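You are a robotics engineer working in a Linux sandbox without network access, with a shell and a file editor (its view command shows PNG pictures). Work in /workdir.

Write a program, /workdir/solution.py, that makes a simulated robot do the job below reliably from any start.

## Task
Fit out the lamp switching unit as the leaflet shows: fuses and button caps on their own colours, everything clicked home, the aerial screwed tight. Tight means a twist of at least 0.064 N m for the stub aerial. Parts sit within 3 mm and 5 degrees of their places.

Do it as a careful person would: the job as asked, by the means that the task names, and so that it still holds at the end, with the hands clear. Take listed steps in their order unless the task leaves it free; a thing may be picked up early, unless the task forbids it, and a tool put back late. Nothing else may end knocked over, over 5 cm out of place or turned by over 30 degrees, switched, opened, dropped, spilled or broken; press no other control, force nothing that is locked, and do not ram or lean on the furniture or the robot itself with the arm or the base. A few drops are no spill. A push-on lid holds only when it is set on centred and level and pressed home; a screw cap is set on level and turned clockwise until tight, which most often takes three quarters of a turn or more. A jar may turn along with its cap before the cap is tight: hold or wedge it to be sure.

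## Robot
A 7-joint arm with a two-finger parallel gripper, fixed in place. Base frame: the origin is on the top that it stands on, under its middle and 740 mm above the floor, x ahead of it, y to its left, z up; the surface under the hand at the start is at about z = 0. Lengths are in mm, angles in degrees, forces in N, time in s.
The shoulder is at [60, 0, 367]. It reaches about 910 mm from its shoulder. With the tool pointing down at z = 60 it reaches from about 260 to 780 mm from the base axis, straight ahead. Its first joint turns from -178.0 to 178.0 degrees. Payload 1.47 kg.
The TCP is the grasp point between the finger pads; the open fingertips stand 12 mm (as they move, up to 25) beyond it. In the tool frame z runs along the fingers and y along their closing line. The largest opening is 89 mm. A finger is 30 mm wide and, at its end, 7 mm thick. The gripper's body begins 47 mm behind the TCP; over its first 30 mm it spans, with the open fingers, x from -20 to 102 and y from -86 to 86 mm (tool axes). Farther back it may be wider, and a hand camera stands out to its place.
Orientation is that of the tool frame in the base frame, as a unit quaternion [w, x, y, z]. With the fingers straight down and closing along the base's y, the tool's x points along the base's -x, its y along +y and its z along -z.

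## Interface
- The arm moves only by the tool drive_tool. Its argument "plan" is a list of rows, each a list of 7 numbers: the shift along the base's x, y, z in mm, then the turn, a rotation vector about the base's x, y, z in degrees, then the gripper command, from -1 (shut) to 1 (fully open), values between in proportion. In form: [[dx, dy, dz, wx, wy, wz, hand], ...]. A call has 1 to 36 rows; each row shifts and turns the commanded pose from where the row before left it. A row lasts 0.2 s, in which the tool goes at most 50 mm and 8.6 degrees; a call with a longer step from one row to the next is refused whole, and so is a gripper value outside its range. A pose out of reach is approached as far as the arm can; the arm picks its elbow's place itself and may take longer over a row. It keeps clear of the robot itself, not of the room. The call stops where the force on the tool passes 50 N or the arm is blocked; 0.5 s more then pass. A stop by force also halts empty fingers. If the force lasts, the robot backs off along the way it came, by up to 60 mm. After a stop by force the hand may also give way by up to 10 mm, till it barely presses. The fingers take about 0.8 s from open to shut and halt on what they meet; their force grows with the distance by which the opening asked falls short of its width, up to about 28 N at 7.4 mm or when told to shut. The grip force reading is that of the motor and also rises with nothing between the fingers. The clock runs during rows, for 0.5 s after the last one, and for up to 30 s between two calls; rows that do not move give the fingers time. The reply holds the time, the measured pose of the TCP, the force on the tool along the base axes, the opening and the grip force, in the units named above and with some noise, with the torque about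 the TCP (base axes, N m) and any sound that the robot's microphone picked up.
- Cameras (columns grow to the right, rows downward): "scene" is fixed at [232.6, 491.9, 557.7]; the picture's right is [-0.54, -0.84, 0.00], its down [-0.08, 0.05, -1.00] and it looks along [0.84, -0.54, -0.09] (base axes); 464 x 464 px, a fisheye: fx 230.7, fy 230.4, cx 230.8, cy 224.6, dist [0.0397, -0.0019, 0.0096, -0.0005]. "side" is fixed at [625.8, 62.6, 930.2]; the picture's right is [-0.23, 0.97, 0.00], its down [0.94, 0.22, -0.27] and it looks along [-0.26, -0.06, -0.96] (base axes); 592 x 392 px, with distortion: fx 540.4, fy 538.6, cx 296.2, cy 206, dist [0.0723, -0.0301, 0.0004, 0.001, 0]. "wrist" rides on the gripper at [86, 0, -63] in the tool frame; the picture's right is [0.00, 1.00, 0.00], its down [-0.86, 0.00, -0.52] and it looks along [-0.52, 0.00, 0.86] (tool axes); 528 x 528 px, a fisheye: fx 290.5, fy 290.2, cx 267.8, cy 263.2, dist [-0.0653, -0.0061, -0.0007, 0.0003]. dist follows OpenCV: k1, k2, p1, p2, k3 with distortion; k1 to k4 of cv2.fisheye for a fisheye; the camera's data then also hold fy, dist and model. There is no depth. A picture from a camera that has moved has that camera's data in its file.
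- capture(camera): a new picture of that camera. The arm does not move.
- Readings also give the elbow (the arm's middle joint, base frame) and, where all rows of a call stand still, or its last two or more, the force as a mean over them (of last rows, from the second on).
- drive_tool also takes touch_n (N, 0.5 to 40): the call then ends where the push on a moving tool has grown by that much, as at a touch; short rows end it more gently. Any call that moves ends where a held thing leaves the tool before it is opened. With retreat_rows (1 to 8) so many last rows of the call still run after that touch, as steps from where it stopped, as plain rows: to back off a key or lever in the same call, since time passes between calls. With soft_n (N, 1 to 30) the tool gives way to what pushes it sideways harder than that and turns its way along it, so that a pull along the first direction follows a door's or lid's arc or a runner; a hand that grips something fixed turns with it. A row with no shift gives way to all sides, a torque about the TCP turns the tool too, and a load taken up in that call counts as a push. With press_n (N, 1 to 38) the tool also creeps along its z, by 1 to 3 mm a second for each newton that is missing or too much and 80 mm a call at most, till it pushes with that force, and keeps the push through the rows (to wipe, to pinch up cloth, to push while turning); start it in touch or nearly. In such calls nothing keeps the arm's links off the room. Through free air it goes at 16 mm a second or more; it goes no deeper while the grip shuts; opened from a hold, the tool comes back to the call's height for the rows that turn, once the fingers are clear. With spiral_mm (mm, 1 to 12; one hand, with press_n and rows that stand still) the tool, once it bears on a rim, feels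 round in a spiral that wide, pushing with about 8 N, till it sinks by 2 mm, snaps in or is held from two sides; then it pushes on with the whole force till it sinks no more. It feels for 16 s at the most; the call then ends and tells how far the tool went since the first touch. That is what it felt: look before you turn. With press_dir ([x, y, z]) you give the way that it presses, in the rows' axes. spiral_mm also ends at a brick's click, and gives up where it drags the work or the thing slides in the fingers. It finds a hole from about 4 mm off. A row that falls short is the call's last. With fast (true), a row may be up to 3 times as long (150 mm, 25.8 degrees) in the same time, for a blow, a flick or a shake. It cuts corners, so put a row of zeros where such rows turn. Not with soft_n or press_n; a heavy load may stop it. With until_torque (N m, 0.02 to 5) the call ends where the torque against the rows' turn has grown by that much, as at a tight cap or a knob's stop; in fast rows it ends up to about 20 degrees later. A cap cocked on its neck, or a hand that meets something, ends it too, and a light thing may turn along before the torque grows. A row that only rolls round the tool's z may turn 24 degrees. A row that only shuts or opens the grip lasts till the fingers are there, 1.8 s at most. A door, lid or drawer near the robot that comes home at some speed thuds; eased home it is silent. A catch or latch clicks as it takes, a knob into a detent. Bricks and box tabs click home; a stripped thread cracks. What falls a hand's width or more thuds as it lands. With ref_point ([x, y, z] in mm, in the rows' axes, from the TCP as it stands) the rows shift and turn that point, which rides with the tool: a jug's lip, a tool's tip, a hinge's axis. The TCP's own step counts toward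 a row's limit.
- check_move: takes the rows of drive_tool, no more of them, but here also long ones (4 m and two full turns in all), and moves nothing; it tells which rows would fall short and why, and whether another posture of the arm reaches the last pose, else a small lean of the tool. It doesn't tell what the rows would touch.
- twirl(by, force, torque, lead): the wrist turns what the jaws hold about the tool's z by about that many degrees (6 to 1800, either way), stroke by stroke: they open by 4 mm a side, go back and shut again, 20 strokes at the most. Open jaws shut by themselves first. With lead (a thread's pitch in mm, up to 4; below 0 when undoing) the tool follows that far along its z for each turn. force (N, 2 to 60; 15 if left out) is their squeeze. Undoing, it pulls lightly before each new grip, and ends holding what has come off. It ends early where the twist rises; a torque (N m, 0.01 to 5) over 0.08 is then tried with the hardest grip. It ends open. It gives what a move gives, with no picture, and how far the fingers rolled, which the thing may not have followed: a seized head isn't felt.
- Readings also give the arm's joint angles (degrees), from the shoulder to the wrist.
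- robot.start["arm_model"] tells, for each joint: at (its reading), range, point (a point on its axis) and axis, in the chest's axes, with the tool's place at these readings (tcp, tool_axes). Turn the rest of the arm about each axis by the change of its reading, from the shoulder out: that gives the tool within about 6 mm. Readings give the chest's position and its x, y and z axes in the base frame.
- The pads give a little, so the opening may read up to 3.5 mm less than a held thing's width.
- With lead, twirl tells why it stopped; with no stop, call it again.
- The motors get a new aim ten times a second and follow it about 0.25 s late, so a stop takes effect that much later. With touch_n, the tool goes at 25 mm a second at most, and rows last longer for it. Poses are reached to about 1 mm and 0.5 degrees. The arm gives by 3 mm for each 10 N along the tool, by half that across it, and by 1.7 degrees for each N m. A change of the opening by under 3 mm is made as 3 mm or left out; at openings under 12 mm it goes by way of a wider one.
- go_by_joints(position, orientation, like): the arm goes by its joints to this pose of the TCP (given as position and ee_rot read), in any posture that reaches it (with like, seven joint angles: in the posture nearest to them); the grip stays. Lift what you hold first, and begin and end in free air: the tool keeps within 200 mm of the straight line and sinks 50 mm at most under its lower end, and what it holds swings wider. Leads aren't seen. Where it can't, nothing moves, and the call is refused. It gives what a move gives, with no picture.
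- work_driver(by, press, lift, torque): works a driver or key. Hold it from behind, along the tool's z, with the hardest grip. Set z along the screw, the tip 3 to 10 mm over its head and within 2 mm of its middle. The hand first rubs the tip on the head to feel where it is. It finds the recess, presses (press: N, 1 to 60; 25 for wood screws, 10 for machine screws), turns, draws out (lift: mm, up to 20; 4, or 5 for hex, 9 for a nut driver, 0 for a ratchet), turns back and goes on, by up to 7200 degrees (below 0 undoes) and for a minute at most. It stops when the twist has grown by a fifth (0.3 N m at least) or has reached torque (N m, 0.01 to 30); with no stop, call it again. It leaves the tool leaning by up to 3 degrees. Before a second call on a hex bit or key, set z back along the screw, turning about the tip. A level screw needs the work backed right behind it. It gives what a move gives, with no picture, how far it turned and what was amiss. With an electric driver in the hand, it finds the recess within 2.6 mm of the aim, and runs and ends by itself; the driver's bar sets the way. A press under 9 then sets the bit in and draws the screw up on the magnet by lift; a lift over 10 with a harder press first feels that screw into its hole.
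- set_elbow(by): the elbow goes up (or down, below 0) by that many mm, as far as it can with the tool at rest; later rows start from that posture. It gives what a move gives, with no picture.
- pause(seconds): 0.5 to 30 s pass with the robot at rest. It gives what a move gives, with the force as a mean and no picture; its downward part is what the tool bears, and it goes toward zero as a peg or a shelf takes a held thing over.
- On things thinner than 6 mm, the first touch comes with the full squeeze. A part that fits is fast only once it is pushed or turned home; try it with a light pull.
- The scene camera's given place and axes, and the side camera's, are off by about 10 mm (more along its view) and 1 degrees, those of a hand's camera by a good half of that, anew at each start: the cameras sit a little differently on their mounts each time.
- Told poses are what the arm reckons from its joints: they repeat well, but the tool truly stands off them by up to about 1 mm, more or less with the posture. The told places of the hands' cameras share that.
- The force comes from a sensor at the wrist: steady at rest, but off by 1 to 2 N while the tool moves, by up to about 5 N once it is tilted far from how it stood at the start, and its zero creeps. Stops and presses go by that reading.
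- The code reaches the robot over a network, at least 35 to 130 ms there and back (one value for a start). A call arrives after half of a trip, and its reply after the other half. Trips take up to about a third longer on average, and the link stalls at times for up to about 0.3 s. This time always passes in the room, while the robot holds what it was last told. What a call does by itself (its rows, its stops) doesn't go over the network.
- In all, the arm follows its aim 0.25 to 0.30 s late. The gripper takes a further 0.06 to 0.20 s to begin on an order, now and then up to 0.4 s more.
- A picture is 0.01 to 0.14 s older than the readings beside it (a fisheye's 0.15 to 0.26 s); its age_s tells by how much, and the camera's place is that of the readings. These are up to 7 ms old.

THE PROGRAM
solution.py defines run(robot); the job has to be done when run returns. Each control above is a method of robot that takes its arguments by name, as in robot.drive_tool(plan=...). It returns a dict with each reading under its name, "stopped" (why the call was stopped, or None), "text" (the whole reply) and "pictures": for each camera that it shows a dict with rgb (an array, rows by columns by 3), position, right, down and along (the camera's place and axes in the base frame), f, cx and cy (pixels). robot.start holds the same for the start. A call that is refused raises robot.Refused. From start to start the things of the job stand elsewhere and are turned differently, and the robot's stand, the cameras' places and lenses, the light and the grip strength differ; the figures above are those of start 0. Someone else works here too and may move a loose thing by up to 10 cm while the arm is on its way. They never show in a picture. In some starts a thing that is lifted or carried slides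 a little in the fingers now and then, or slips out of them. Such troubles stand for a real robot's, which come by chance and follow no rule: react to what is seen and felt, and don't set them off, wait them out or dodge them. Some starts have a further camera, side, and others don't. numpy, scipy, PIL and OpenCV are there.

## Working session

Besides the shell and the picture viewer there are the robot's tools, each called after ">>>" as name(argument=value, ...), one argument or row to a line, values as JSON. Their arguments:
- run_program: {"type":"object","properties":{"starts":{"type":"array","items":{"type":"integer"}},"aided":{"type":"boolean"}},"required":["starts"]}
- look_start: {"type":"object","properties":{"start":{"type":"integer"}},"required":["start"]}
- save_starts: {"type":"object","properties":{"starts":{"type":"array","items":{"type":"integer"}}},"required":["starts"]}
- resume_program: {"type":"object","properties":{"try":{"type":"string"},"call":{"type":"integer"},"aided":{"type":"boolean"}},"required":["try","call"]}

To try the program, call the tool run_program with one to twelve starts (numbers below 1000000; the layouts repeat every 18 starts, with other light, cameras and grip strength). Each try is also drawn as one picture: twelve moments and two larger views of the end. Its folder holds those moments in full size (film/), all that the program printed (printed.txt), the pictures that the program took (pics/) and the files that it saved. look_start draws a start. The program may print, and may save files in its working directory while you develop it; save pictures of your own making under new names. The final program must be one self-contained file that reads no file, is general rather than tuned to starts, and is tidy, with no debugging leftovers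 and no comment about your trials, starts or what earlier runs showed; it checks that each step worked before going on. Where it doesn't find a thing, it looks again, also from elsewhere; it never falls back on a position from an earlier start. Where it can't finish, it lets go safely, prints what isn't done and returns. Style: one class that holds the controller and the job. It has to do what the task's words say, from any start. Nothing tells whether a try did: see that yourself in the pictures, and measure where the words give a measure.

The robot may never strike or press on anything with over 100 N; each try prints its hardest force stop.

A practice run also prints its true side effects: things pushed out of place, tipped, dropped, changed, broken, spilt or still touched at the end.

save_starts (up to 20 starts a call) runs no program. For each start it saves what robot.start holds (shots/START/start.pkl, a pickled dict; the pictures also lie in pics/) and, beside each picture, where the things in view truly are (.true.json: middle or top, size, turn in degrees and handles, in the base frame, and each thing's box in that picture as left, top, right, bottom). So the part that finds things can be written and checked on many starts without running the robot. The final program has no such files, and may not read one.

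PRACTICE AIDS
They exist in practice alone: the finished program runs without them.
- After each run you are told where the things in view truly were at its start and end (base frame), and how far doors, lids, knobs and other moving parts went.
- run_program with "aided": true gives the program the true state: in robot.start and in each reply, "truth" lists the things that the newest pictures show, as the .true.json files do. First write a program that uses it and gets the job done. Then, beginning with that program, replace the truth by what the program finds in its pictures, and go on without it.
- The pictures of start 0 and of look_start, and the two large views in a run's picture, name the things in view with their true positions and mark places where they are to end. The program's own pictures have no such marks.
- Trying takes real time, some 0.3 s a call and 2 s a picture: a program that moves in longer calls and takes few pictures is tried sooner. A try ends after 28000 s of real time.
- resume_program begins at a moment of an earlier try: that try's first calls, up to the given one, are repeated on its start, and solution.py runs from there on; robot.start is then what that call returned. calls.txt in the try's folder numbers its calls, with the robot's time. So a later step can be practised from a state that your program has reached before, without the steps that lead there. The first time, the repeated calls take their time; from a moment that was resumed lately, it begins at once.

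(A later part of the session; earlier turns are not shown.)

```bash
cd /workdir; cat src/f_job.py | sed -n 1,520p
```

```text
# ---------------------------------------------------------------- the robot at work

class Fitter:
    """Drives the arm, keeps track of the bench and fits the parts in the leaflet's order.

    A step that doesn't work out raises RuntimeError; the part is then begun afresh.
    """

    SEEDS = np.array([(-swivel, 25, swivel, 120, roll, bend, 0) for swivel, roll, bend in (
        (0, 0, 45), (0, 0, -45), (0, 90, 60), (0, -90, 60), (0, 160, 60), (0, -160, 60),
        (0, 80, -50), (0, -80, -50), (25, 0, 45), (-25, 0, 45), (50, 0, 45), (-50, 0, 45))], float)
    FEELING = ((0, 0), (1.5, 0), (-1.5, 0), (0, 1.4), (0, -1.4), (3, 0), (-3, 0))
    PATIENCE = 5400
    CELLS = np.dstack(np.meshgrid(np.arange(-600, 1001, 10.0), np.arange(-1000, 1001, 10.0),
                                  indexing='ij') + (np.zeros((161, 201)),))

    def __init__(self, robot):
        self.robot = robot
        model = robot.start['arm_model']
        chest = pose(np.array(robot.start['chest axes']).T, robot.start['chest position'])
        self.rest = np.array(model['at'])
        self.limits = np.array(model['range'], float).T
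        self.pivots = carry(chest, model['point'])
        self.axes = unit_length(np.array(model['axis']) @ chest[:3, :3].T)
        self.tool_at_rest = chest @ pose(Rotation.from_matrix(
            np.array(model['tool_axes']).T).as_matrix(), model['tcp'])

        self.troubles = RuntimeError, ValueError, robot.Refused
        self.mount, self.balance = np.eye(4), None
        self.unit = Record(form=unit_shape(), frame=None)
        self.leaflet = self.wall = self.held = None
        self.loose, self.seats, self.printed = [], [], ()
        self.bench, self.bare, self.known, self.seen = np.zeros((4,) + self.CELLS.shape[:2], bool)
        self.to_clutter = self.to_wall = np.full(self.bare.shape, 1e3)
        self.hope = np.zeros(self.bare.shape)
        self.floor, self.wary, self.slack = 270, False, 12
        self.opening = robot.start['finger_gap']
        self.snaps, self.zero = 0, np.zeros(3)
        self.heed(robot.start)
        self.lens_place = inverse(self.tool) @ camera_pose(robot.start['pictures']['wrist'])

    # ------------------------------------------------------------ commands and readings

    def heed(self, reply):
        w, x, y, z = reply['ee_rot']
        self.tool = pose(Rotation.from_quat([x, y, z, w]).as_matrix(), reply['position'])
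        self.joints = np.array(reply['joint angles'])
        self.gap, self.clock = reply['finger_gap'], reply['time_s']
        self.force = np.array(reply['wrist_force'])
        self.snaps += any(line.startswith('heard') and ('snap' in line or 'click' in line)
                          for line in reply['text'].splitlines())
        if self.held and self.gap < self.held.width - 4:
            self.held = None
            self.hope_for(self.tool[:3, 3], 70, 40)
            raise RuntimeError('it slipped out of the fingers')
        return reply

    def nudge(self, shift, turn=(0, 0, 0), step=40, rests=2, **guard):
        """Shift and turn the tool, in rows of a given length; tells why it stopped short."""
        rows = int(np.clip(np.ceil(max(length(shift) / step, length(turn) / 8)), 1, 36 - rests))
        hand = [float(np.clip(2 * self.opening / 89 - 1, -1, 1))]
        plan = [(np.append(shift, turn) / rows).tolist() + hand] * rows + [[0] * 6 + hand] * rests
        return self.heed(self.robot.drive_tool(plan=plan, **guard))['stopped']

    def move(self, target, **manner):
        return self.nudge((target - self.tool)[:3, 3], turn_between(self.tool, target), **manner)

    def creep(self, target):
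        """Go to a pose through space that ought to be free, ready to stop at a touch."""
        if self.move(target, touch_n=8) or length((target - self.tool)[:3, 3]) > 3:
            raise RuntimeError('the hand was held up on its way')

    def settle(self, target):
        for _ in range(3):
            shift, turn = (target - self.tool)[:3, 3], turn_between(self.tool, target)
            if abs(shift).max() < 0.2 and abs(turn).max() < 0.3:
                break
            self.nudge(0.8 * shift, 0.8 * turn)

    def set_hand(self, opening):
        if abs(opening - self.opening) > 1:
            self.opening = opening
            self.nudge(0 * Z, rests=2)

    def rise(self):
        """Lift the hand, and what it holds, clear of all that lies on the bench."""
        short = self.floor + 8 - carry(self.tool, self.outline_of_hand())[:, 2].min()
        if short > 3:
            ways = [short * Z, short * Z - self.tool[:3, 2] * short]
            self.nudge(max(ways, key=lambda way: min(
                15, self.room(carry(shifted(self.tool, way), self.outline_of_hand())).min())))

    # ------------------------------------------------------------ the arm's kinematics

    def chain(self, joints):
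        """Tool poses, joint axes and joint places for rows of joint angles."""
        frame = np.tile(np.eye(4), (len(joints), 1, 1))
        step, axes, places = frame.copy(), [], []
        for axis, pivot, angles in zip(self.axes, self.pivots, np.radians(joints - self.rest).T):
            cross = np.cross(np.eye(3), axis)
            step[:, :3, :3] = (np.eye(3) + np.sin(angles)[:, None, None] * cross
                               + (1 - np.cos(angles))[:, None, None] * (cross @ cross))
            step[:, :3, 3] = pivot - step[:, :3, :3] @ pivot
            frame = frame @ step
            axes.append(frame[:, :3, :3] @ axis)
            places.append(frame[:, :3, :3] @ pivot + frame[:, :3, 3])
        return frame @ self.tool_at_rest, np.stack(axes, 1), np.stack(places, 1)

    def solve(self, targets, seeds, rounds):
        """Joint angles for tool poses, the elbow kept as in the seeds, and which ones will do."""
        joints = np.array(seeds, float)
        for remaining in range(rounds, -1, -1):
            tools, axes, places = self.chain(joints)
            turns = Rotation.from_matrix(targets[:, :3, :3] @ tools[:, :3, :3].swapaxes(1, 2))
            errors = np.c_[(targets - tools)[:, :3, 3] / 200, turns.as_rotvec()]
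            if remaining == 0:
                break
            slopes = np.concatenate(
                [np.cross(axes, tools[:, None, :3, 3] - places) / 200, axes], 2)
            hold = np.diag([0, 0, 0.02 if remaining > 4 else 0.001, 0, 0, 0, 0])
            pull = np.radians(seeds - joints) @ hold * (remaining > 4)
            steps = np.degrees(np.linalg.solve(
                slopes @ slopes.swapaxes(1, 2) + hold + np.eye(7) * 1e-3,
                slopes @ errors[..., None] + pull[..., None])[..., 0])
            joints += steps / np.maximum(1, abs(steps).max(1) / 25)[:, None]
            joints[:, 4::2] = (joints[:, 4::2] + 180) % 360 - 180
            joints[:, 3] = np.maximum(joints[:, 3], 33)
        inside = ((joints > self.limits[0] + 5) & (joints < self.limits[1] - 5)).all(1)
        inside &= (joints[:, 1] > -35) & (abs(joints[:, 2]) < 70)
        return joints, inside & (length(errors) < 0.004) & (self.arm_room(joints) > 8)

    def strain(self, joints):
        """How awkward postures are: twisted, near a joint's limit or with the wrist straight."""
        slack = np.minimum(joints - self.limits[0], self.limits[1] - joints)
        return (abs(joints[:, 2]) / 40 + abs(joints[:, 4]) / 150 + (55 - joints[:, 3]).clip(0) / 12
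                + (-22 - joints[:, 1]).clip(0) / 5 + (22 - slack).clip(0).sum(1) / 14
                + (1 - abs(joints[:, 5]) / 15).clip(0))

    def reachable(self, ways):
        """Those of the ways that the arm can follow, each with its best first posture."""
        firsts, lasts = (np.repeat([way.path[end] for way in ways], len(self.SEEDS), 0)
                         for end in (0, -1))
        seeds = np.tile(self.SEEDS, (len(ways), 1))
        seeds[:, 0] += bearing((firsts[:, :3, 3] - 200 * firsts[:, :3, 2] - self.pivots[0]).T)
        starts, good = self.solve(firsts, seeds, 28)
        ends, also = self.solve(lasts, starts, 10)
        costs = ((self.strain(starts) + self.strain(ends)) / 2 + abs(ends - starts).max(1) / 60
                 + abs(starts - self.joints).max(1) / 200)
        costs[~(good & also) | (abs(ends - starts).max(1) > 45)] = np.inf
        for way, cost, postures in zip(ways, costs.reshape(len(ways), -1),
                                       starts.reshape(len(ways), -1, 7)):
            way.posture, way.total = postures[cost.argmin()], way.cost + cost.min()
        return [way for way in ways if way.total < np.inf]

    # ------------------------------------------------------------ keeping clear

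    def cell_of(self, points):
        index = np.round((points[..., :2] - self.CELLS[0, 0, :2]) / 10).astype(int)
        return tuple(np.moveaxis(index.clip(0, np.array(self.bare.shape) - 1), -1, 0))

    def room(self, points):
        """Distance of points from the tall things: stand, leaflet, wall and other gear."""
        cell, heights = self.cell_of(points), points[..., 2]
        room = np.minimum(distance(STAND, points), self.to_wall[cell] - 50 * (heights > 130))
        room = np.minimum(room, np.maximum(self.to_clutter[cell], heights - 115))
        if self.leaflet:
            room = np.minimum(room, distance(LEAFLET, carry(inverse(self.leaflet.frame), points)))
        return room

    def arm_room(self, joints):
        """Least clearance of the arm's links from the room, and of the hand from the arm."""
        tools, axes, places = self.chain(joints)
        elbow, wrist, flange = places[:, 3], places[:, 4], places[:, 6]
        shoulder, head = places[:, 1], flange - 97 * axes[:, 6]
        upper = [shoulder + share * (places[:, 2] - shoulder) for share in (0.3, 0.65, 1)]
        fore = [wrist - back * axes[:, 4] for back in (300, 220, 140, 70)]
        balls = np.stack([elbow] + fore + [wrist, head, (head + flange) / 2, flange], 1)
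        radii = np.array([70, 55, 50, 50, 60, 72, 52, 48, 46])
        room = (np.minimum(self.room(balls), balls[..., 2] - 25) - radii).min(1)
        hand = carry(tools, hand_points(40)[1][::5])
        for ball, radius in [(b, 65) for b in upper] + [(b, 50) for b in fore[:3]]:
            room = np.minimum(room, length(hand - ball[:, None]).min(1) - radius)
        return room

    def outline_of_hand(self):
        fingers, body = hand_points(round(self.gap))
        held = [carry(self.held.hold, self.held.form.corners)] if self.held else []
        return np.vstack([fingers[::12], body[::3], fingertip_corners(round(self.gap))] + held)

    def leeway(self, way, things):
        """The least room to spare round the hand along a way."""
        room = np.inf
        for gap in way.gaps:
            for points, margin in zip(hand_points(round(gap)), (0.6, 5)):
                points = carry(np.array(way.path), points).reshape(-1, 3)
                room = min(room, (self.room(points[::2]).min() - 3) / 6,
                           points[:, 2].min() - 6 if margin > 1 else np.inf)
                low = points[points[:, 2] < 85]
                for thing in things:
                    local, corners = carry(inverse(thing.frame), low), thing.form.corners
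                    near = ((local > corners.min(0) - 9) & (local < corners.max(0) + 9)).all(1)
                    if near.any():
                        room = min(room, distance(thing.form, local[near]).min() - margin)
                    if room < 0:
                        return room
        return room

    def feasible(self, ways, things):
        """Those of the ways that are clear of the things and within reach, the best first."""
        def clear():
            for way in sorted(ways, key=lambda way: way.cost):
                room = self.leeway(way, things)
                if room >= 0:
                    way.cost += max(0, 2 - room)
                    yield way

        candidates, waiting, allowance = clear(), [], 3
        while batch := list(itertools.islice(candidates, 14)):
            waiting = sorted(waiting + self.reachable(batch), key=lambda way: way.total)
            allowance += 0.5
            while waiting and waiting[0].total < batch[-1].cost + allowance:
                yield waiting.pop(0)
        yield from waiting

    def clearances(self, joints):
        """Per posture: the hand's room from tall things, its height over low ones, the arm's room."""
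        points = carry(self.chain(joints)[0], self.outline_of_hand())
        return np.c_[self.room(points).min(1), points[..., 2].min(1) - self.floor + 10,
                     self.arm_room(joints)]

    def leg_room(self, start, end):
        """The least clearances on a straight move in joint angles, but for those near its ends."""
        joints = np.linspace(start, end, int(abs(end - start).max() / 3) + 3)
        room = self.clearances(joints)
        gain = 0.3 * np.linspace(0, abs(end - start).max(), len(joints))[:, None] - 3
        return np.where(room < np.minimum(room[0] + gain, room[-1] + gain[::-1]), room, 99).min(0)

    def waypoints(self, start, goal):
        """Roomy postures near the straight move to a goal, with the hand raised or drawn in."""
        random, count = np.random.default_rng(0), 450
        shares = random.integers(0, 3, (count, 3))[:, [0, 1, 0, 1, 2, 2, 2]] / 2
        bases = start + (goal - start) * shares
        changes = random.uniform(0.1, 1, (count, 1)) * random.normal(
            [0, -25, 0, 8, 0, 0, 0], [20, 18, 0, 25, 15, 20, 0], (count, 7))
        changes[:, 5] -= 0.6 * (changes[:, 1] + changes[:, 3]) * np.cos(np.radians(bases[:, 4]))
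        joints = np.clip(bases + changes, self.limits[0] + 10, self.limits[1] - 10)
        return joints[(joints[:, 1] > -30) & (joints[:, 3] > 40)
                      & (self.chain(joints)[0][:, 2, 3] < 470)
                      & (self.clearances(joints).min(1) > 20)]

    def routes(self, goal):
        """Lists of postures that lead to the goal by clear straight moves in joint angles.

        Routes by up to two waypoints are tried, the shortest first; each try makes its like dearer.
        """
        @lru_cache(maxsize=None)
        def room(first, second):
            return self.leg_room(stops[first], stops[second])

        stops = [self.joints, goal]
        if (room(0, 1) >= [45, 20, 20]).all():
            yield self.hops(*stops)
        stops = np.vstack([stops, self.waypoints(*stops)])
        spans = length((stops[:, None] - stops) * [1, 1, 1, 0.7, 0.4, 0.4, 0.1])
        tolls = 6 * np.exp(-(spans / 18) ** 2) + np.diag(np.full(len(stops), np.inf))
        spans += 8 * (spans > 0)
        for wanted, tries in (([45, 20, 20], 50), ([20, 20, 20], 200), ([10, 16, 8], 150)):
            costs = spans[0][:, None] + spans + spans[1]
            for _ in range(tries):
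                a, b = np.unravel_index(costs.argmin(), costs.shape)
                if (room(0, a) < wanted).any():
                    costs += tolls[a][:, None]
                elif (room(b, 1) < wanted).any():
                    costs += tolls[b]
                else:
                    costs += np.outer(tolls[a].clip(0, 6), tolls[b].clip(0, 6)) / 2
                    costs[a, b] = np.inf
                    if (room(a, b) >= wanted).all():
                        yield [hop for i, j in ((0, a), (a, b), (b, 1)) if i != j
                               for hop in self.hops(stops[i], stops[j])]

    def hops(self, start, end):
        """Split a move by joints into short pieces in which the tool sinks but little."""
        places = self.chain(np.linspace(start, end, 9))[0][:, :3, 3]
        if (min(places[0, 2], places[-1, 2]) - places[:, 2].min() < 30
                and abs(end - start)[:6].max() < 45 and length(places[-1] - places[0]) < 320):
            return [end]
        return self.hops(start, (start + end) / 2) + self.hops((start + end) / 2, end)

    def hop(self, joints, frame=None, halvings=2):
        """Go by the joints to a posture, in halves if need be; tells whether the arm got there."""
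        frame = self.chain(joints[None])[0][0] if frame is None else frame
        x, y, z, w = Rotation.from_matrix(frame[:3, :3]).as_quat().tolist()
        try:
            reply = self.robot.go_by_joints(position=frame[:3, 3].tolist(),
                                            orientation=[w, x, y, z], like=joints.tolist())
        except self.robot.Refused:
            return (halvings > 0 and self.hop((self.joints + joints) / 2, None, halvings - 1)
                    and self.hop(joints, frame, halvings - 1))
        if self.heed(reply)['stopped']:
            raise RuntimeError('the arm was stopped on its way')
        return (abs(self.joints - joints) < [45, 10, 45, 10, 45, 10, 45]).all()

    def is_near(self, way):
        return (length((way.path[0] - self.tool)[:3, 3]) < 35
                and abs(way.posture - self.joints).max() < 25)

    def travel(self, way):
        """Bring the tool to the first pose of a way; tells whether there was a route."""
        if self.is_near(way):
            self.creep(way.path[0])
            return True
        self.rise()
        return any(all(map(self.hop, route[:-1])) and self.hop(route[-1], way.path[0])
                   for route in itertools.islice(self.routes(way.posture), 5))

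    def begin(self, ways):
        """Go, with the hand set for it, to the start of the first way that the arm can get to."""
        for way in itertools.islice(ways, 7):
            if not self.held:
                self.rise()
                self.set_hand(way.gaps[0])
            if self.travel(way):
                return way
        raise RuntimeError('the arm has no clear way to it')

    # ------------------------------------------------------------ looking

    def photograph(self):
        """A view from the hand; it also serves to notice that the leaflet has been moved."""
        picture = self.robot.capture(camera='wrist')['pictures']['wrist']
        view = make_view(picture, self.tool, self.gap, self.mount)
        view.load = self.in_hand()
        if self.balance is not None:
            read_colours(view, self.balance)
            forget(view, view.load)
            if self.wary and leaflet_misfit(view, self.leaflet.frame) > self.slack:
                self.wary, self.slack = False, self.slack + 6
                raise RuntimeError('the leaflet has been moved')
            explain(view, [self.leaflet] * self.wary)
        return view

    def look_at(self, place, reach, turn=0):
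        """A view of a place, if there is one to be had; turn asks for it from another side."""
        ways = []
        for swing, tilt, far in itertools.product(
                range(-180, 180, 30), (20, 0, 35, 50, 65, -20), (1, 1.3, 1.7, 2.2)):
            tool = pose(facing(bearing(place) + turn + swing, tilt))
            camera = tool @ self.lens_place
            tool[:3, 3] = place - camera[:3, 2] * reach * far - camera[:3, 3]
            sight = place - camera[:3, 2] * np.linspace(25, reach * far, 12)[:, None]
            hand = carry(tool, self.outline_of_hand())
            if self.room(sight).min() > 3 and hand[:, 2].min() > self.floor + 8:
                cost = (abs(swing) / 50 + abs(tilt - 15) / 30 + 4 * (far - 1)
                        + max(0, 60 - self.room(hand).min()) / 25)
                ways.append(Record(path=[tool], gaps=[self.gap], cost=cost))
        if any(map(self.travel, itertools.islice(self.feasible(ways, []), 4))):
            return self.photograph()
        return None

    def in_hand(self):
        return [Record(form=self.held.form, frame=self.tool @ self.held.hold)] if self.held else []

    def survey(self):
        """Look over the bench from above until the unit and the leaflet are found."""
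        self.floor, self.wary = 270, False
        views = [self.photograph()]
        side = 1 if self.joints[6] > 0 else -1
        for azimuths in ((-75, -40, -5, 30, 65), (-57, -22, 12, 47), (-110, 95)):
            for azimuth in azimuths:
                tool = pose(facing(azimuth + side * 155, 0), 400 * toward(azimuth) + 325 * Z)
                ways = [Record(path=[tool], gaps=[self.gap], cost=0)]
                if any(map(self.travel, self.feasible(ways, []))):
                    views.append(self.photograph())
            self.balance = colour_balance([view.raw for view in views])
            for view in views:
                read_colours(view, self.balance)
                forget(view, view.load)
            (match, unit), (votes, leaflet) = find_unit(views, self.unit.form), find_leaflet(views)
            if match > 0.22 and votes > 40:
                self.unit.frame, self.leaflet = unit, Record(form=LEAFLET, frame=leaflet)
                refit_leaflet(views, self.leaflet)
                self.floor, self.wary = 130, True
                return views
        raise RuntimeError('the unit or its leaflet is not to be seen')

    def study(self):
        """Read the unit's colours, true the camera on it and note what lies about."""
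        views = self.survey()
        self.wall = inverse(self.leaflet.frame)
        for view in views:
            explain(view, [self.leaflet, self.unit])
        self.chart(views)
        place = self.unit.frame[:3, 3] + BOARD * Z
        close = [view for turn in (150, 75, 0, -90) if (view := self.look_at(place, 270, turn))]
        if len(close) < 2 or min(agreement([view], self.unit) for view in close) < 0.1:
            raise RuntimeError('the unit does not show well')

        def votes(*printed):
            return likeness(close, unit_shape(*printed), self.unit.frame[None])[0][0]

        pads = max(itertools.permutations(FUSE_COLOURS), key=votes)
        discs = max(itertools.permutations(CAP_COLOURS), key=lambda order: votes(pads, order))
        self.printed = pads, discs
        self.seats = seats_of(pads, discs)
        self.dress_unit()
        self.mount = calibrate(close + views_of(views, place), self.unit, self.mount,
                               (12, 8, 5, 3, 2, 2))
        for view in views + close:
            view.camera = view.told @ self.mount
            forget(view, [])
        refit_leaflet(views + close, self.leaflet)
        for view in views + close:
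            explain(view, [self.leaflet])
        self.bare, self.known, self.seen = np.zeros((3,) + self.bare.shape, bool)
        self.hope_for(place, 280, 1)
        self.take_stock(views + close)
        for part in self.loose:
            part.views = []

    # ------------------------------------------------------------ keeping track of the unit

    def unit_without(self, left_out):
        """The unit with the parts that stand in its seats, but for one."""
        fitted = tuple((seat.kind, seat.colour, seat.place[:2] + (seat.place[2] + round(seat.rise),))
                       for seat in self.seats if seat.rise is not None and seat is not left_out)
        return Record(form=unit_shape(*self.printed, fitted), frame=self.unit.frame)

    def dress_unit(self):
        self.unit.form = self.unit_without(None).form
        self.floor = max(52, self.unit.form.corners[:, 2].max() + 10)

    def home_of(self, seat):
        return self.unit.frame @ pose(place=seat.place)

    def off_unit(self, places):
        return (abs(carry(inverse(self.unit.frame), places)[..., :2]) - [124, 82]).max(-1)

    def sees_unit(self, views, about=BOARD * Z):
        """Whether views show the unit near where it was; its frame is then trued about a point."""
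        for spread, reaches in (([3, 3, 0.7, 0.15, 0.15, 1], (6, 3, 2, 2)),
                                ([8, 8, 0.5, 0.15, 0.15, 3], (16, 10, 6, 3, 2, 2))):
            trial = Record(form=self.unit.form, frame=self.unit.frame)
            if refine(views, trial, [], spread, reaches) > 0.48 and agreement(views[-1:], trial) > 0.1:
                self.unit.frame = pose(spin(Z, bearing(trial.frame[:3, 0])),
                                       carry(trial.frame, about)) @ pose(place=np.negative(about))
                return True
        return False

    def follow_unit(self):
        """Look at the unit afresh, as it may have been moved; tells whether it was found."""
        for turn, reach in ((0, 290), (70, 360), (-70, 360), (150, 420)):
            view = self.look_at(self.unit.frame[:3, 3], reach, turn)
            if view and self.sees_unit([view]):
                return True
            match, frame = find_unit([view], self.unit.form) if view else (0, None)
            if match > 0.2:
                self.unit.frame = frame
                if self.sees_unit([view]):
                    return True
        return False

    def take_bearings(self):
        """Make sure of the unit, and survey the bench again if it or the leaflet is lost."""
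        if not (self.wary and self.follow_unit()):
            self.survey()
            self.dress_unit()
            if not self.follow_unit():
                raise RuntimeError('the unit is not to be seen')

    def gauge(self, seat, view=None):
        """See how far a part stands above its home, and that it is there at all."""
        view = view or self.line_up(Record(path=[]), seat)
        seat.rise = standing_height(view, seat, self.home_of(seat), self.unit_without(seat))
        self.dress_unit()
        if seat.rise is None:
            seat.fast = False
            self.hope_for(self.home_of(seat)[:3, 3], 50, 20)
            raise RuntimeError('it is not in its socket')

    # ------------------------------------------------------------ keeping track of the bench

    def chart(self, views):
        """Map the free bench top, the other gear on it and where it ends at the wall."""
        def away_from(mask):
            return 10 * cv2.distanceTransform(np.uint8(~mask), cv2.DIST_L2, 5).clip(0, 100) - 5

        for view in views:
            where, shown = pixels_of(view, self.CELLS)
            ranges = length(self.CELLS - view.camera[:3, 3])
            shown &= ranges < 900
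            self.bare |= shown & (view.floor[where] > 0.4)
            self.known |= shown & (view.ground[where] > 0.3)
            self.seen |= shown
            self.hope *= 1 - 0.75 * (shown & (ranges < 400))
        self.known |= self.off_unit(self.CELLS) < 20
        _, labels, stats, _ = cv2.connectedComponentsWithStats(broad(self.bare, 3))
        top = np.isin(labels, 1 + np.flatnonzero(stats[1:, 4] > 0.1 * stats[1:, 4].max()))
        hull = cv2.convexHull(cv2.findNonZero(top.astype(np.uint8)))
        self.bench = cv2.fillConvexPoly(np.zeros(top.shape, np.uint8), hull, 1) > 0
        along, behind, _ = np.moveaxis(carry(self.wall, self.CELLS), -1, 0)
        wall = (~self.bench & (behind > 0) & self.seen) | (behind > 150 + 0.3 * abs(along))
        self.to_wall = away_from(wall & (length(self.CELLS) > 510))
        self.to_clutter = away_from(broad(self.bench & self.seen & ~self.known, 7) > 0)

    def take_stock(self, views, wanted=None):
        """Note the loose parts that some views show: off the unit, or at the wanted places."""
        racks = [thing for thing in self.loose if thing.kind == 'rack']
        for view in views:
            explain(view, [self.unit] + racks)
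        kinds = sorted({(seat.kind, seat.colour) for seat in self.seats if seat.rise is None})
        found = find_parts(views, kinds + [('rack', 'rack')] * (not racks),
                           lambda place: [0] if self.off_unit(place) > 0 else [BOARD, 16],
                           wanted or (lambda place: self.off_unit(place) > 0))
        for part in sorted(found, key=lambda part: part.kind != 'rack'):
            others = [other for other in self.loose if other.kind == 'rack'
                      or length(middle_of(other) - middle_of(part)) > 16]
            self.loose = others if part.kind != 'rack' else self.loose
```

```bash
cd /workdir; cat src/f_job.py | sed -n 520,970p
```

```text
            self.loose = others if part.kind != 'rack' else self.loose
            self.polish(part, part.views[:2])
            if part.kind != 'rack' or (part.support > 0.25 and not racks):
                self.loose.append(part)
            racks = [thing for thing in self.loose if thing.kind == 'rack']
        self.chart(views)
        return found

    def props_of(self, part, margin=1):
        """The things other than the bench top that a part may be resting on."""
        corners = carry(part.frame, part.form.corners) * [1, 1, 0] + Z
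        return [thing for thing in self.things_but(part)
                if (thing is self.unit or thing.kind == 'rack') and part.kind != 'rack'
                and distance(thing.form, carry(inverse(thing.frame), corners)).min() < margin]

    def things_but(self, part):
        return [self.unit] + [thing for thing in self.loose if thing is not part]

    def polish(self, part, views):
        """Fit a loose part's frame to its edges; with two views a propped one may also tilt."""
        near = [thing for thing in self.things_but(part)
                if length(middle_of(thing) - middle_of(part)) < 200]
        free = len(views) > 1 and self.props_of(part)
        part.views = views
        part.support = refine(views, part, near, [3, 3, 3, 12, 12, 8] if free
                              else [3, 3, 0.01, 0.01, 0.01, 8], (4, 3, 2, 2))

    def hope_for(self, place, spread, weight):
        """Count the surroundings of a place as likelier to hold a part that is missing."""
        self.hope += weight * np.exp(-0.5 * (length((self.CELLS - place)[..., :2]) / spread) ** 2)

    def search(self, turn):
        """Look where a missing part is likeliest to lie, given where the camera has been."""
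        likely = self.hope * (self.bench & (self.room(self.CELLS + 5 * Z) > 0)
                              & (length(self.CELLS - self.pivots[0]) < 980))
        place = self.CELLS.reshape(-1, 3)[(cv2.blur(likely, (15, 15)) * (likely > 0)).argmax()]
        self.hope *= 1 - 0.5 * (length(self.CELLS - place) < 90)
        if view := self.look_at(place, 270, turn):
            near_unit = self.off_unit(place) < 150 and self.sees_unit([view])
            self.take_stock([view], (lambda place: True) if near_unit else None)

    def find(self, seat):
        """A loose part for a seat, made sure of from close by."""
        def doubts(part):
            return (sum(length(middle_of(part) - place) < 20 for place in seat.doubted)
                    + 2 * (part.kind != seat.kind))

        self.rise()
        self.set_hand(60)
        searches = 0
        for _ in range(14):
            likely = [part for part in self.loose
                      if seat.colour in AKIN.get(part.colour, [part.colour]) and doubts(part) < 3]
            if not likely:
                self.search(50 * searches)
                searches += 1
                continue
            guess = max(likely, key=lambda part: part.match - 0.3 * doubts(part))
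            place = middle_of(guess)
            failures = sum(length(tool[:3, 3] - place) < 45 for tool in seat.tried)
            turn = 70 * (doubts(guess) * (guess.kind == seat.kind) + failures)
            for part in self.look_closely(guess, turn):
                if ((part.kind, part.colour) == (seat.kind, seat.colour)
                        and is_plain(self.size_up(part, turn), 0.65)):
                    return part
            seat.doubted.append(place)
            self.hope_for(place, 70, 3)
        seat.doubted.clear()
        self.hope_for(self.unit.frame[:3, 3], 280, 1)
        raise RuntimeError('it is not to be found')

    def look_closely(self, guess, turn):
        """The parts that a close view shows in place of one that was seen from farther off."""
        place, view = middle_of(guess), self.look_at(middle_of(guess), 175, turn)
        self.loose = self.things_but(guess)[1:]
        if not view:
            return []
        if self.off_unit(place) < 10:
            self.sees_unit([view])
        found = self.take_stock([view], lambda at: length(at - place) < 130 and (
            self.off_unit(at) > 0 or length(at - place) < 30))
        return [part for part in found if length(middle_of(part) - place) < 30]

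    def size_up(self, part, turn):
        """Take a second view of a part that may be propped on something, and let it tilt."""
        if not self.props_of(part, 4) or not (second := self.look_at(middle_of(part), 150, turn + 110)):
            return part
        views = [part.views[0], second]
        for prop in self.props_of(part, 4):
            if prop is not self.unit:
                self.polish(prop, views)
        for view in views:
            forget(view, [self.leaflet])
            explain(view, self.things_but(part))
        pixel = project(views[0], carry(part.frame, heart_of(part.form, part.colour)))
        rival = lay(views, pixel, part.kind, part.colour, (2, 10, 18), (2, 2, 3, 14, 14, 10), 5)
        self.loose = self.things_but(part)[1:]
        for reading in (part, rival):
            self.polish(reading, views)
            reading.match = agreement(views, reading)
        if rival.match + rival.support > part.match + part.support + 0.1:
            vars(part).update(vars(rival))
        self.loose.append(part)
        return part

    # ------------------------------------------------------------ picking up and putting down

    def untried(self, ways, seat):
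        """The ways to a grip, those like one that was tried before costing more."""
        for way, tool in itertools.product(ways, seat.tried):
            way.cost += 3 * (length((way.path[-1] - tool)[:3, 3]) < 8
                             and length(turn_between(way.path[-1], tool)) < 10)
        return ways

    def direct_grips(self, part, seat, most=6):
        """Clear grips on a part after which it has a clear way into its seat, the best first."""
        grips, things = [], self.things_but(part)
        ways = self.untried(fitting_grips(part), seat)
        for way in itertools.islice(self.feasible(ways, things), most):
            onward = next(self.feasible(seatings(way.held, self.home_of(seat)), things), None)
            if onward:
                way.held.chances = 3
                way.total += onward.total
                grips.append(way)
        return sorted(grips, key=lambda way: way.total)

    def grips(self, part, seat):
        """Grips on a part: easy ones to fit it, then some that only move it, then the hard ones."""
        direct = self.direct_grips(part, seat)[:3]
        yield from (way for way in direct if way.total < 9 + 3 * len(seat.spots))
        ways = self.untried(carrying_grips(part), seat)
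        yield from itertools.islice(self.feasible(ways, self.things_but(part)), 3)
        yield from direct

    def fetch(self, seat):
        """Pick up a part for a seat, after a last look at it from just above."""
        part = self.find(seat)
        way = self.begin(self.grips(part, seat))
        before, view = part.frame, self.photograph()
        self.polish(part, part.views * bool(self.props_of(part)) + [view])
        part.match = agreement([view], part)
        way.path = [part.frame @ inverse(before) @ tool for tool in way.path]
        seat.tried.append(way.path[-1])
        if not is_plain(part, 0.5):
            raise RuntimeError('it is not where it was')
        if self.leeway(way, self.things_but(part)) < -0.5:
            raise RuntimeError('it lies too near something else')
        self.pick(part, way)
        seat.doubted.clear()

    def pick(self, part, way):
        """Close the fingers on a part; where they go close to the bench, they feel for it first."""
        above, tool = way.path[-2:]
        self.creep(way.path[0])
        self.creep(above)
        self.settle(above)
        height, error = lowest(tool, self.gap) - underside(part), 0.0
        feeling = height < 3.2 and not self.props_of(part)[:1] == [self.unit]
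        if self.nudge(-(4 + (height + 2.5) * feeling) * Z, step=0.6, touch_n=4):
            error = lowest(self.tool, self.gap) - underside(part)
            if error > 2.2:
                raise RuntimeError('the fingers met something')
        self.settle(shifted(tool, error * Z))
        self.set_hand(0)
        held = way.held
        if not -3 < self.gap - held.width < 1.5:
            self.set_hand(way.gaps[0])
            raise RuntimeError('the fingers did not close on it')
        held.hold = settled(inverse(self.tool) @ shifted(part.frame, error * Z), held.axis, part)
        held.play = np.cross(Z, tool[:3, 1]) @ tool[:3, :3]
        self.held, self.loose = held, self.things_but(part)[1:]
        self.nudge(12 * Z, step=6)

    def spots(self, seat):
        """Roomy places on the bench that are in easy reach and new to a seat's part."""
        def depth(mask):
            return 10 * cv2.distanceTransform(mask.astype(np.uint8), cv2.DIST_L2, 5)

        free = self.bare & (self.off_unit(self.CELLS) > 0) & (self.room(self.CELLS + 5 * Z) > 30)
        for thing in self.loose:
            free &= distance(thing.form, carry(inverse(thing.frame), self.CELLS)) > 5
        room = depth(free)
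        merit = (np.minimum(room, 80) + np.minimum(depth(self.bench), 150) / 3
                 + np.minimum(self.room(self.CELLS + 100 * Z), 200) / 5
                 - abs(length(self.CELLS - 60 * X) - 400) / 6
                 - length(self.CELLS - self.unit.frame[:3, 3]) / 12
                 - sum(25 * (length(self.CELLS - spot) < 70) for spot in seat.spots))
        for _ in range(4):
            spot = self.CELLS.reshape(-1, 3)[np.where(room > 25, merit, -np.inf).argmax()]
            room[length(self.CELLS - spot) < 90] = 0
            yield spot

    def ways_down(self, seat):
        """Ways to put down what is held; first those after which it is best fitted."""
        ways = []
        for spot in self.spots(seat):
            for way in self.feasible(layings(self.held, spot), self.things_but(None)):
                way.total += min([grip.total for grip in self.direct_grips(way.part, seat, 2)] + [30])
                ways.append(way)
            if any(way.total < 9.5 for way in ways):
                break
        return sorted(ways, key=lambda way: way.total)

    def put_down(self, seat):
        way = self.begin(self.ways_down(seat))
        spot = middle_of(way.part) * [1, 1, 0]
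        view = self.photograph()
        if min(surround([view], spot, radius) for radius in (8, 20, 32)) < 0.8:
            self.bare &= length(self.CELLS - spot) > 30
            raise RuntimeError('the place to put it down is taken')
        self.creep(way.path[-2])
        self.nudge(-12.5 * Z, step=1, touch_n=4)
        self.nudge(0.3 * max(0, self.force[2] - 1) * Z)
        self.let_go(way)
        way.part.match = 1.0
        seat.spots.append(spot)
        self.loose.append(way.part)

    def let_go(self, way):
        self.held = None
        self.set_hand(way.gaps[1])
        self.move(way.path[0], step=20)

    # ------------------------------------------------------------ fitting

    def bear_down(self, limit):
        """Push straight down in short steps, up to a load; yields the load after each step.

        The hand gives way where it is guided sideways. A leaning hand also bends sideways under
        the load, which is made up for.
        """
        before, along = 0.0, self.tool[:3, 2]
        for _ in range(40):
            felt = self.force - self.zero
            side, load = felt * [1, 1, 0], felt[2]
            if load > limit:
                return
            give = unit_length(side) * max(0, length(side) - 0.15 * max(load, 2))
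            bend = along * [1, 1, 0] * along[2] * (load - before)
            step = np.clip((limit - load) / 3, 0.5, 1.4 if load < 1 else 1)
            self.nudge(0.15 * (give - bend) - step * Z)
            before = load
            yield (self.force - self.zero)[2]

    def ease_off(self):
        """Give way until the hand bears on nothing."""
        for _ in range(8):
            felt = self.force - self.zero + 0.3 * Z
            if length(felt) < 1:
                break
            self.nudge(felt * [0.12, 0.12, 0.24])

    def true_hold(self, view, way):
        """Correct the hold, and a way, by where the part shows; tells whether it has kept still.

        A small shift is put down to the one direction that was not felt when it was picked up.
        """
        part, axes = view.load.pop(), view.camera[:3, :3]
        before, sight = part.frame, middle_of(part) - view.camera[:3, 3]
        support = refine([view], part, [self.unit], [0.5, 3, 0.01, 0.01, 0.01, 0.01], (8, 4, 2, 2),
                         axes)
        shift, play = (part.frame - before)[:3, 3] @ axes[:, 1], self.tool[:3, :3] @ self.held.play
        if support < 0.2 or abs(shift) > 2.5:
            return False
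        shown = np.cross(play, sight) @ axes[:, 0] / (sight @ axes[:, 2])
        slide = shift * shown / (shown ** 2 + 0.25)
        self.held.hold = shifted(self.held.hold, slide * self.held.play)
        way.path = [shifted(tool, -slide * play) for tool in way.path]
        return True

    def line_up(self, way, seat):
        """Take a view, and true a way to the unit as it shows there and in the way's last view."""
        planned, view = self.unit.frame, self.photograph()
        way.views = getattr(way, 'views', []) + [view]
        if not self.sees_unit(way.views[-2:], seat.place):
            raise RuntimeError('the unit is not where it was')
        way.path = [self.unit.frame @ inverse(planned) @ tool for tool in way.path]
        return view

    def install(self, seat):
        """Carry the held part to its seat and push it in as far as the grip allows."""
        self.held.chances -= 1
        way = self.begin(self.feasible(seatings(self.held, self.home_of(seat)),
                                       self.things_but(None)))
        self.line_up(way, seat)
        self.creep(shifted(way.path[2], 8 * Z))
        if not self.true_hold(self.line_up(way, seat), way) and len(seat.spots) < 4:
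            self.held.chances = 0
            raise RuntimeError('it has shifted in the fingers')
        try:
            self.insert(seat, way)
        finally:
            if not self.held:
                seat.rise = 0.0  # a part that is lost here may have dropped into its socket
        self.let_go(way)
        self.gauge(seat)
        seat.fast &= seat.rise < 3

    def insert(self, seat, way):
        """Feel for the socket round the place where it was seen, and push the part down it."""
        fit, mouth = FITS[seat.kind], way.path[2]
        across = mouth[:3, 1]
        for ahead, aside in self.FEELING:
            gate = shifted(mouth, 3 * Z + ahead * np.cross(across, Z) + aside * across)
            self.creep(gate)
            self.settle(gate)
            self.zero = self.force
            entered = self.push_in(seat, way)
            self.ease_off()
            if entered:
                seat.rise = max(0.0, fit.mouth - fit.home - (mouth - self.tool)[2, 3])
                self.dress_unit()
                return
            self.nudge((gate - self.tool)[2, 3] * Z, step=2)
        raise RuntimeError('it does not go into its socket')

    def push_in(self, seat, way):
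        """Push the held part down; tells whether it is in its socket rather than on or beside it.

        A rim stops a part dead. Blades in their contacts drag more and more as they go in.
        """
        fit, bladed = FITS[seat.kind], seat.kind in BLADED
        deepest = fit.mouth - fit.home - way.short + (2 if way.short < 1 else 0.5)
        snaps, before, met, depth = self.snaps, 0.0, 0.0, 0.0
        for load in self.bear_down(fit.push):
            depth = (way.path[2] - self.tool)[2, 3]
            met, before = depth if before < 2.5 else met, load
            seat.fast = self.snaps > snaps and load > 13
            stopped = load > 9 and depth - met < 0.5 and (bladed or depth < 2)
            if self.snaps == snaps and (stopped or bladed and depth > 4.2 and load < 2.5):
                return False
            if seat.fast or depth > deepest:
                break
        return self.snaps > snaps or depth > 2

    def come_down_on(self, seat, height, turns, gap):
        """Bring the upright hand over a part in its socket, its tips to end at a height on it."""
        home = self.home_of(seat)
        ways = downward_ways(carry(home, height * Z), bearing(home[:3, 0]) + np.array(turns), gap,
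                             self.floor + 15 - home[2, 3] - height)
        way = self.begin(self.feasible(ways, [self.unit_without(seat)] + self.loose))
        self.gauge(seat, self.line_up(way, seat))
        return way

    def press(self, seat):
        """Press a part that stands in its socket home with the shut fingertips."""
        fit, snaps = FITS[seat.kind], self.snaps
        turns = (90, 270) if seat.kind == 'fuse' else (0, 90, 180, 270)
        way = self.come_down_on(seat, seat.form.corners[:, 2].max(), turns, 0)
        gate = shifted(way.path[-1], (fit.mouth - fit.home + 2) * Z)
        self.creep(gate)
        self.settle(gate)
        self.zero = self.force
        for _ in self.bear_down(24):
            if (way.path[-1] - self.tool)[2, 3] > 3:
                break
        rise = (self.tool - way.path[-1])[2, 3]
        self.move(way.path[0], step=10)
        self.gauge(seat)
        seat.fast = abs(rise) < (2.8 if self.snaps > snaps else 1.8)
        seat.presses += 1
        if not seat.fast and seat.presses % 2 == 0:
            self.take_back(seat)
            raise RuntimeError('it does not go home')

    def take_back(self, seat):
        """Count the part in a seat as loose again, so that it is taken out and fitted anew."""
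        self.loose.append(Record(kind=seat.kind, colour=seat.colour, form=seat.form, match=1.0,
                                 frame=shifted(self.home_of(seat), seat.rise * Z)))
        seat.rise = None
        self.dress_unit()

    def screw(self, seat):
        """Take the standing aerial from above and turn it until it is tight."""
        way = self.come_down_on(seat, 15.5, range(0, 360, 30), 26)
        self.creep(way.path[-1])
        self.settle(way.path[-1])
        for _ in range(6):
            reply = self.heed(self.robot.twirl(by=1600, force=40, torque=0.085, lead=0.75))
            seat.fast = 'torque' in (reply['stopped'] or '') and reply['fingers rolled'] < 10
            if seat.fast:
                break
        self.opening = self.gap
        self.set_hand(way.gaps[0])
        self.nudge((way.path[0] - self.tool)[2, 3] * Z, step=20)
        self.gauge(seat)

    # ------------------------------------------------------------ the job

    def advance(self, seat):
        """Take the next step toward filling a seat."""
        if self.held:
            (self.install if self.held.chances else self.put_down)(seat)
        elif seat.rise is None:
            self.fetch(seat)
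        else:
            (self.screw if seat.kind == 'aerial' else self.press)(seat)

    def fill(self, seat):
        """Work on a seat until its part is fast in it, or too much has gone wrong."""
        troubled = False
        for _ in range(20):
            if seat.fast or self.clock > self.PATIENCE:
                break
            try:
                if troubled:
                    self.take_bearings()
                self.advance(seat)
                troubled = False
            except self.troubles as trouble:
                print(f'{seat.colour} {seat.kind}: {trouble}')
                troubled = True
        self.empty_hand(seat)

    def empty_hand(self, seat):
        """Put down whatever is still held: at a good spot, or else gently where the hand is."""
        with suppress(*self.troubles):
            if self.held:
                self.put_down(seat)
        if self.held:
            self.held, width = None, self.held.width
            self.nudge(-self.tool[2, 3] * Z, step=4, touch_n=4)
            self.set_hand(width + 10)
            self.hope_for(self.tool[:3, 3], 50, 40)

    def work(self):
        """Do the leaflet's steps in their order, as far as each one can be finished."""
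        for _ in range(4):
            try:
                self.study()
                break
            except self.troubles as trouble:
                print(f'Looking again, as {trouble}')
        else:
            print('Not done: nothing is fitted, as the unit could not be made out')
            return
        for kind in FITS:
            step = [seat for seat in self.seats if seat.kind == kind]
            for seat in step * 2:
                self.fill(seat)
            if not all(seat.fast for seat in step):
                break
        self.floor += 70
        self.rise()
        for seat in self.seats:
            if not seat.fast:
                print(f'Not done: the {seat.colour} {seat.kind} is not fitted')


def run(robot):
    Fitter(robot).work()
```

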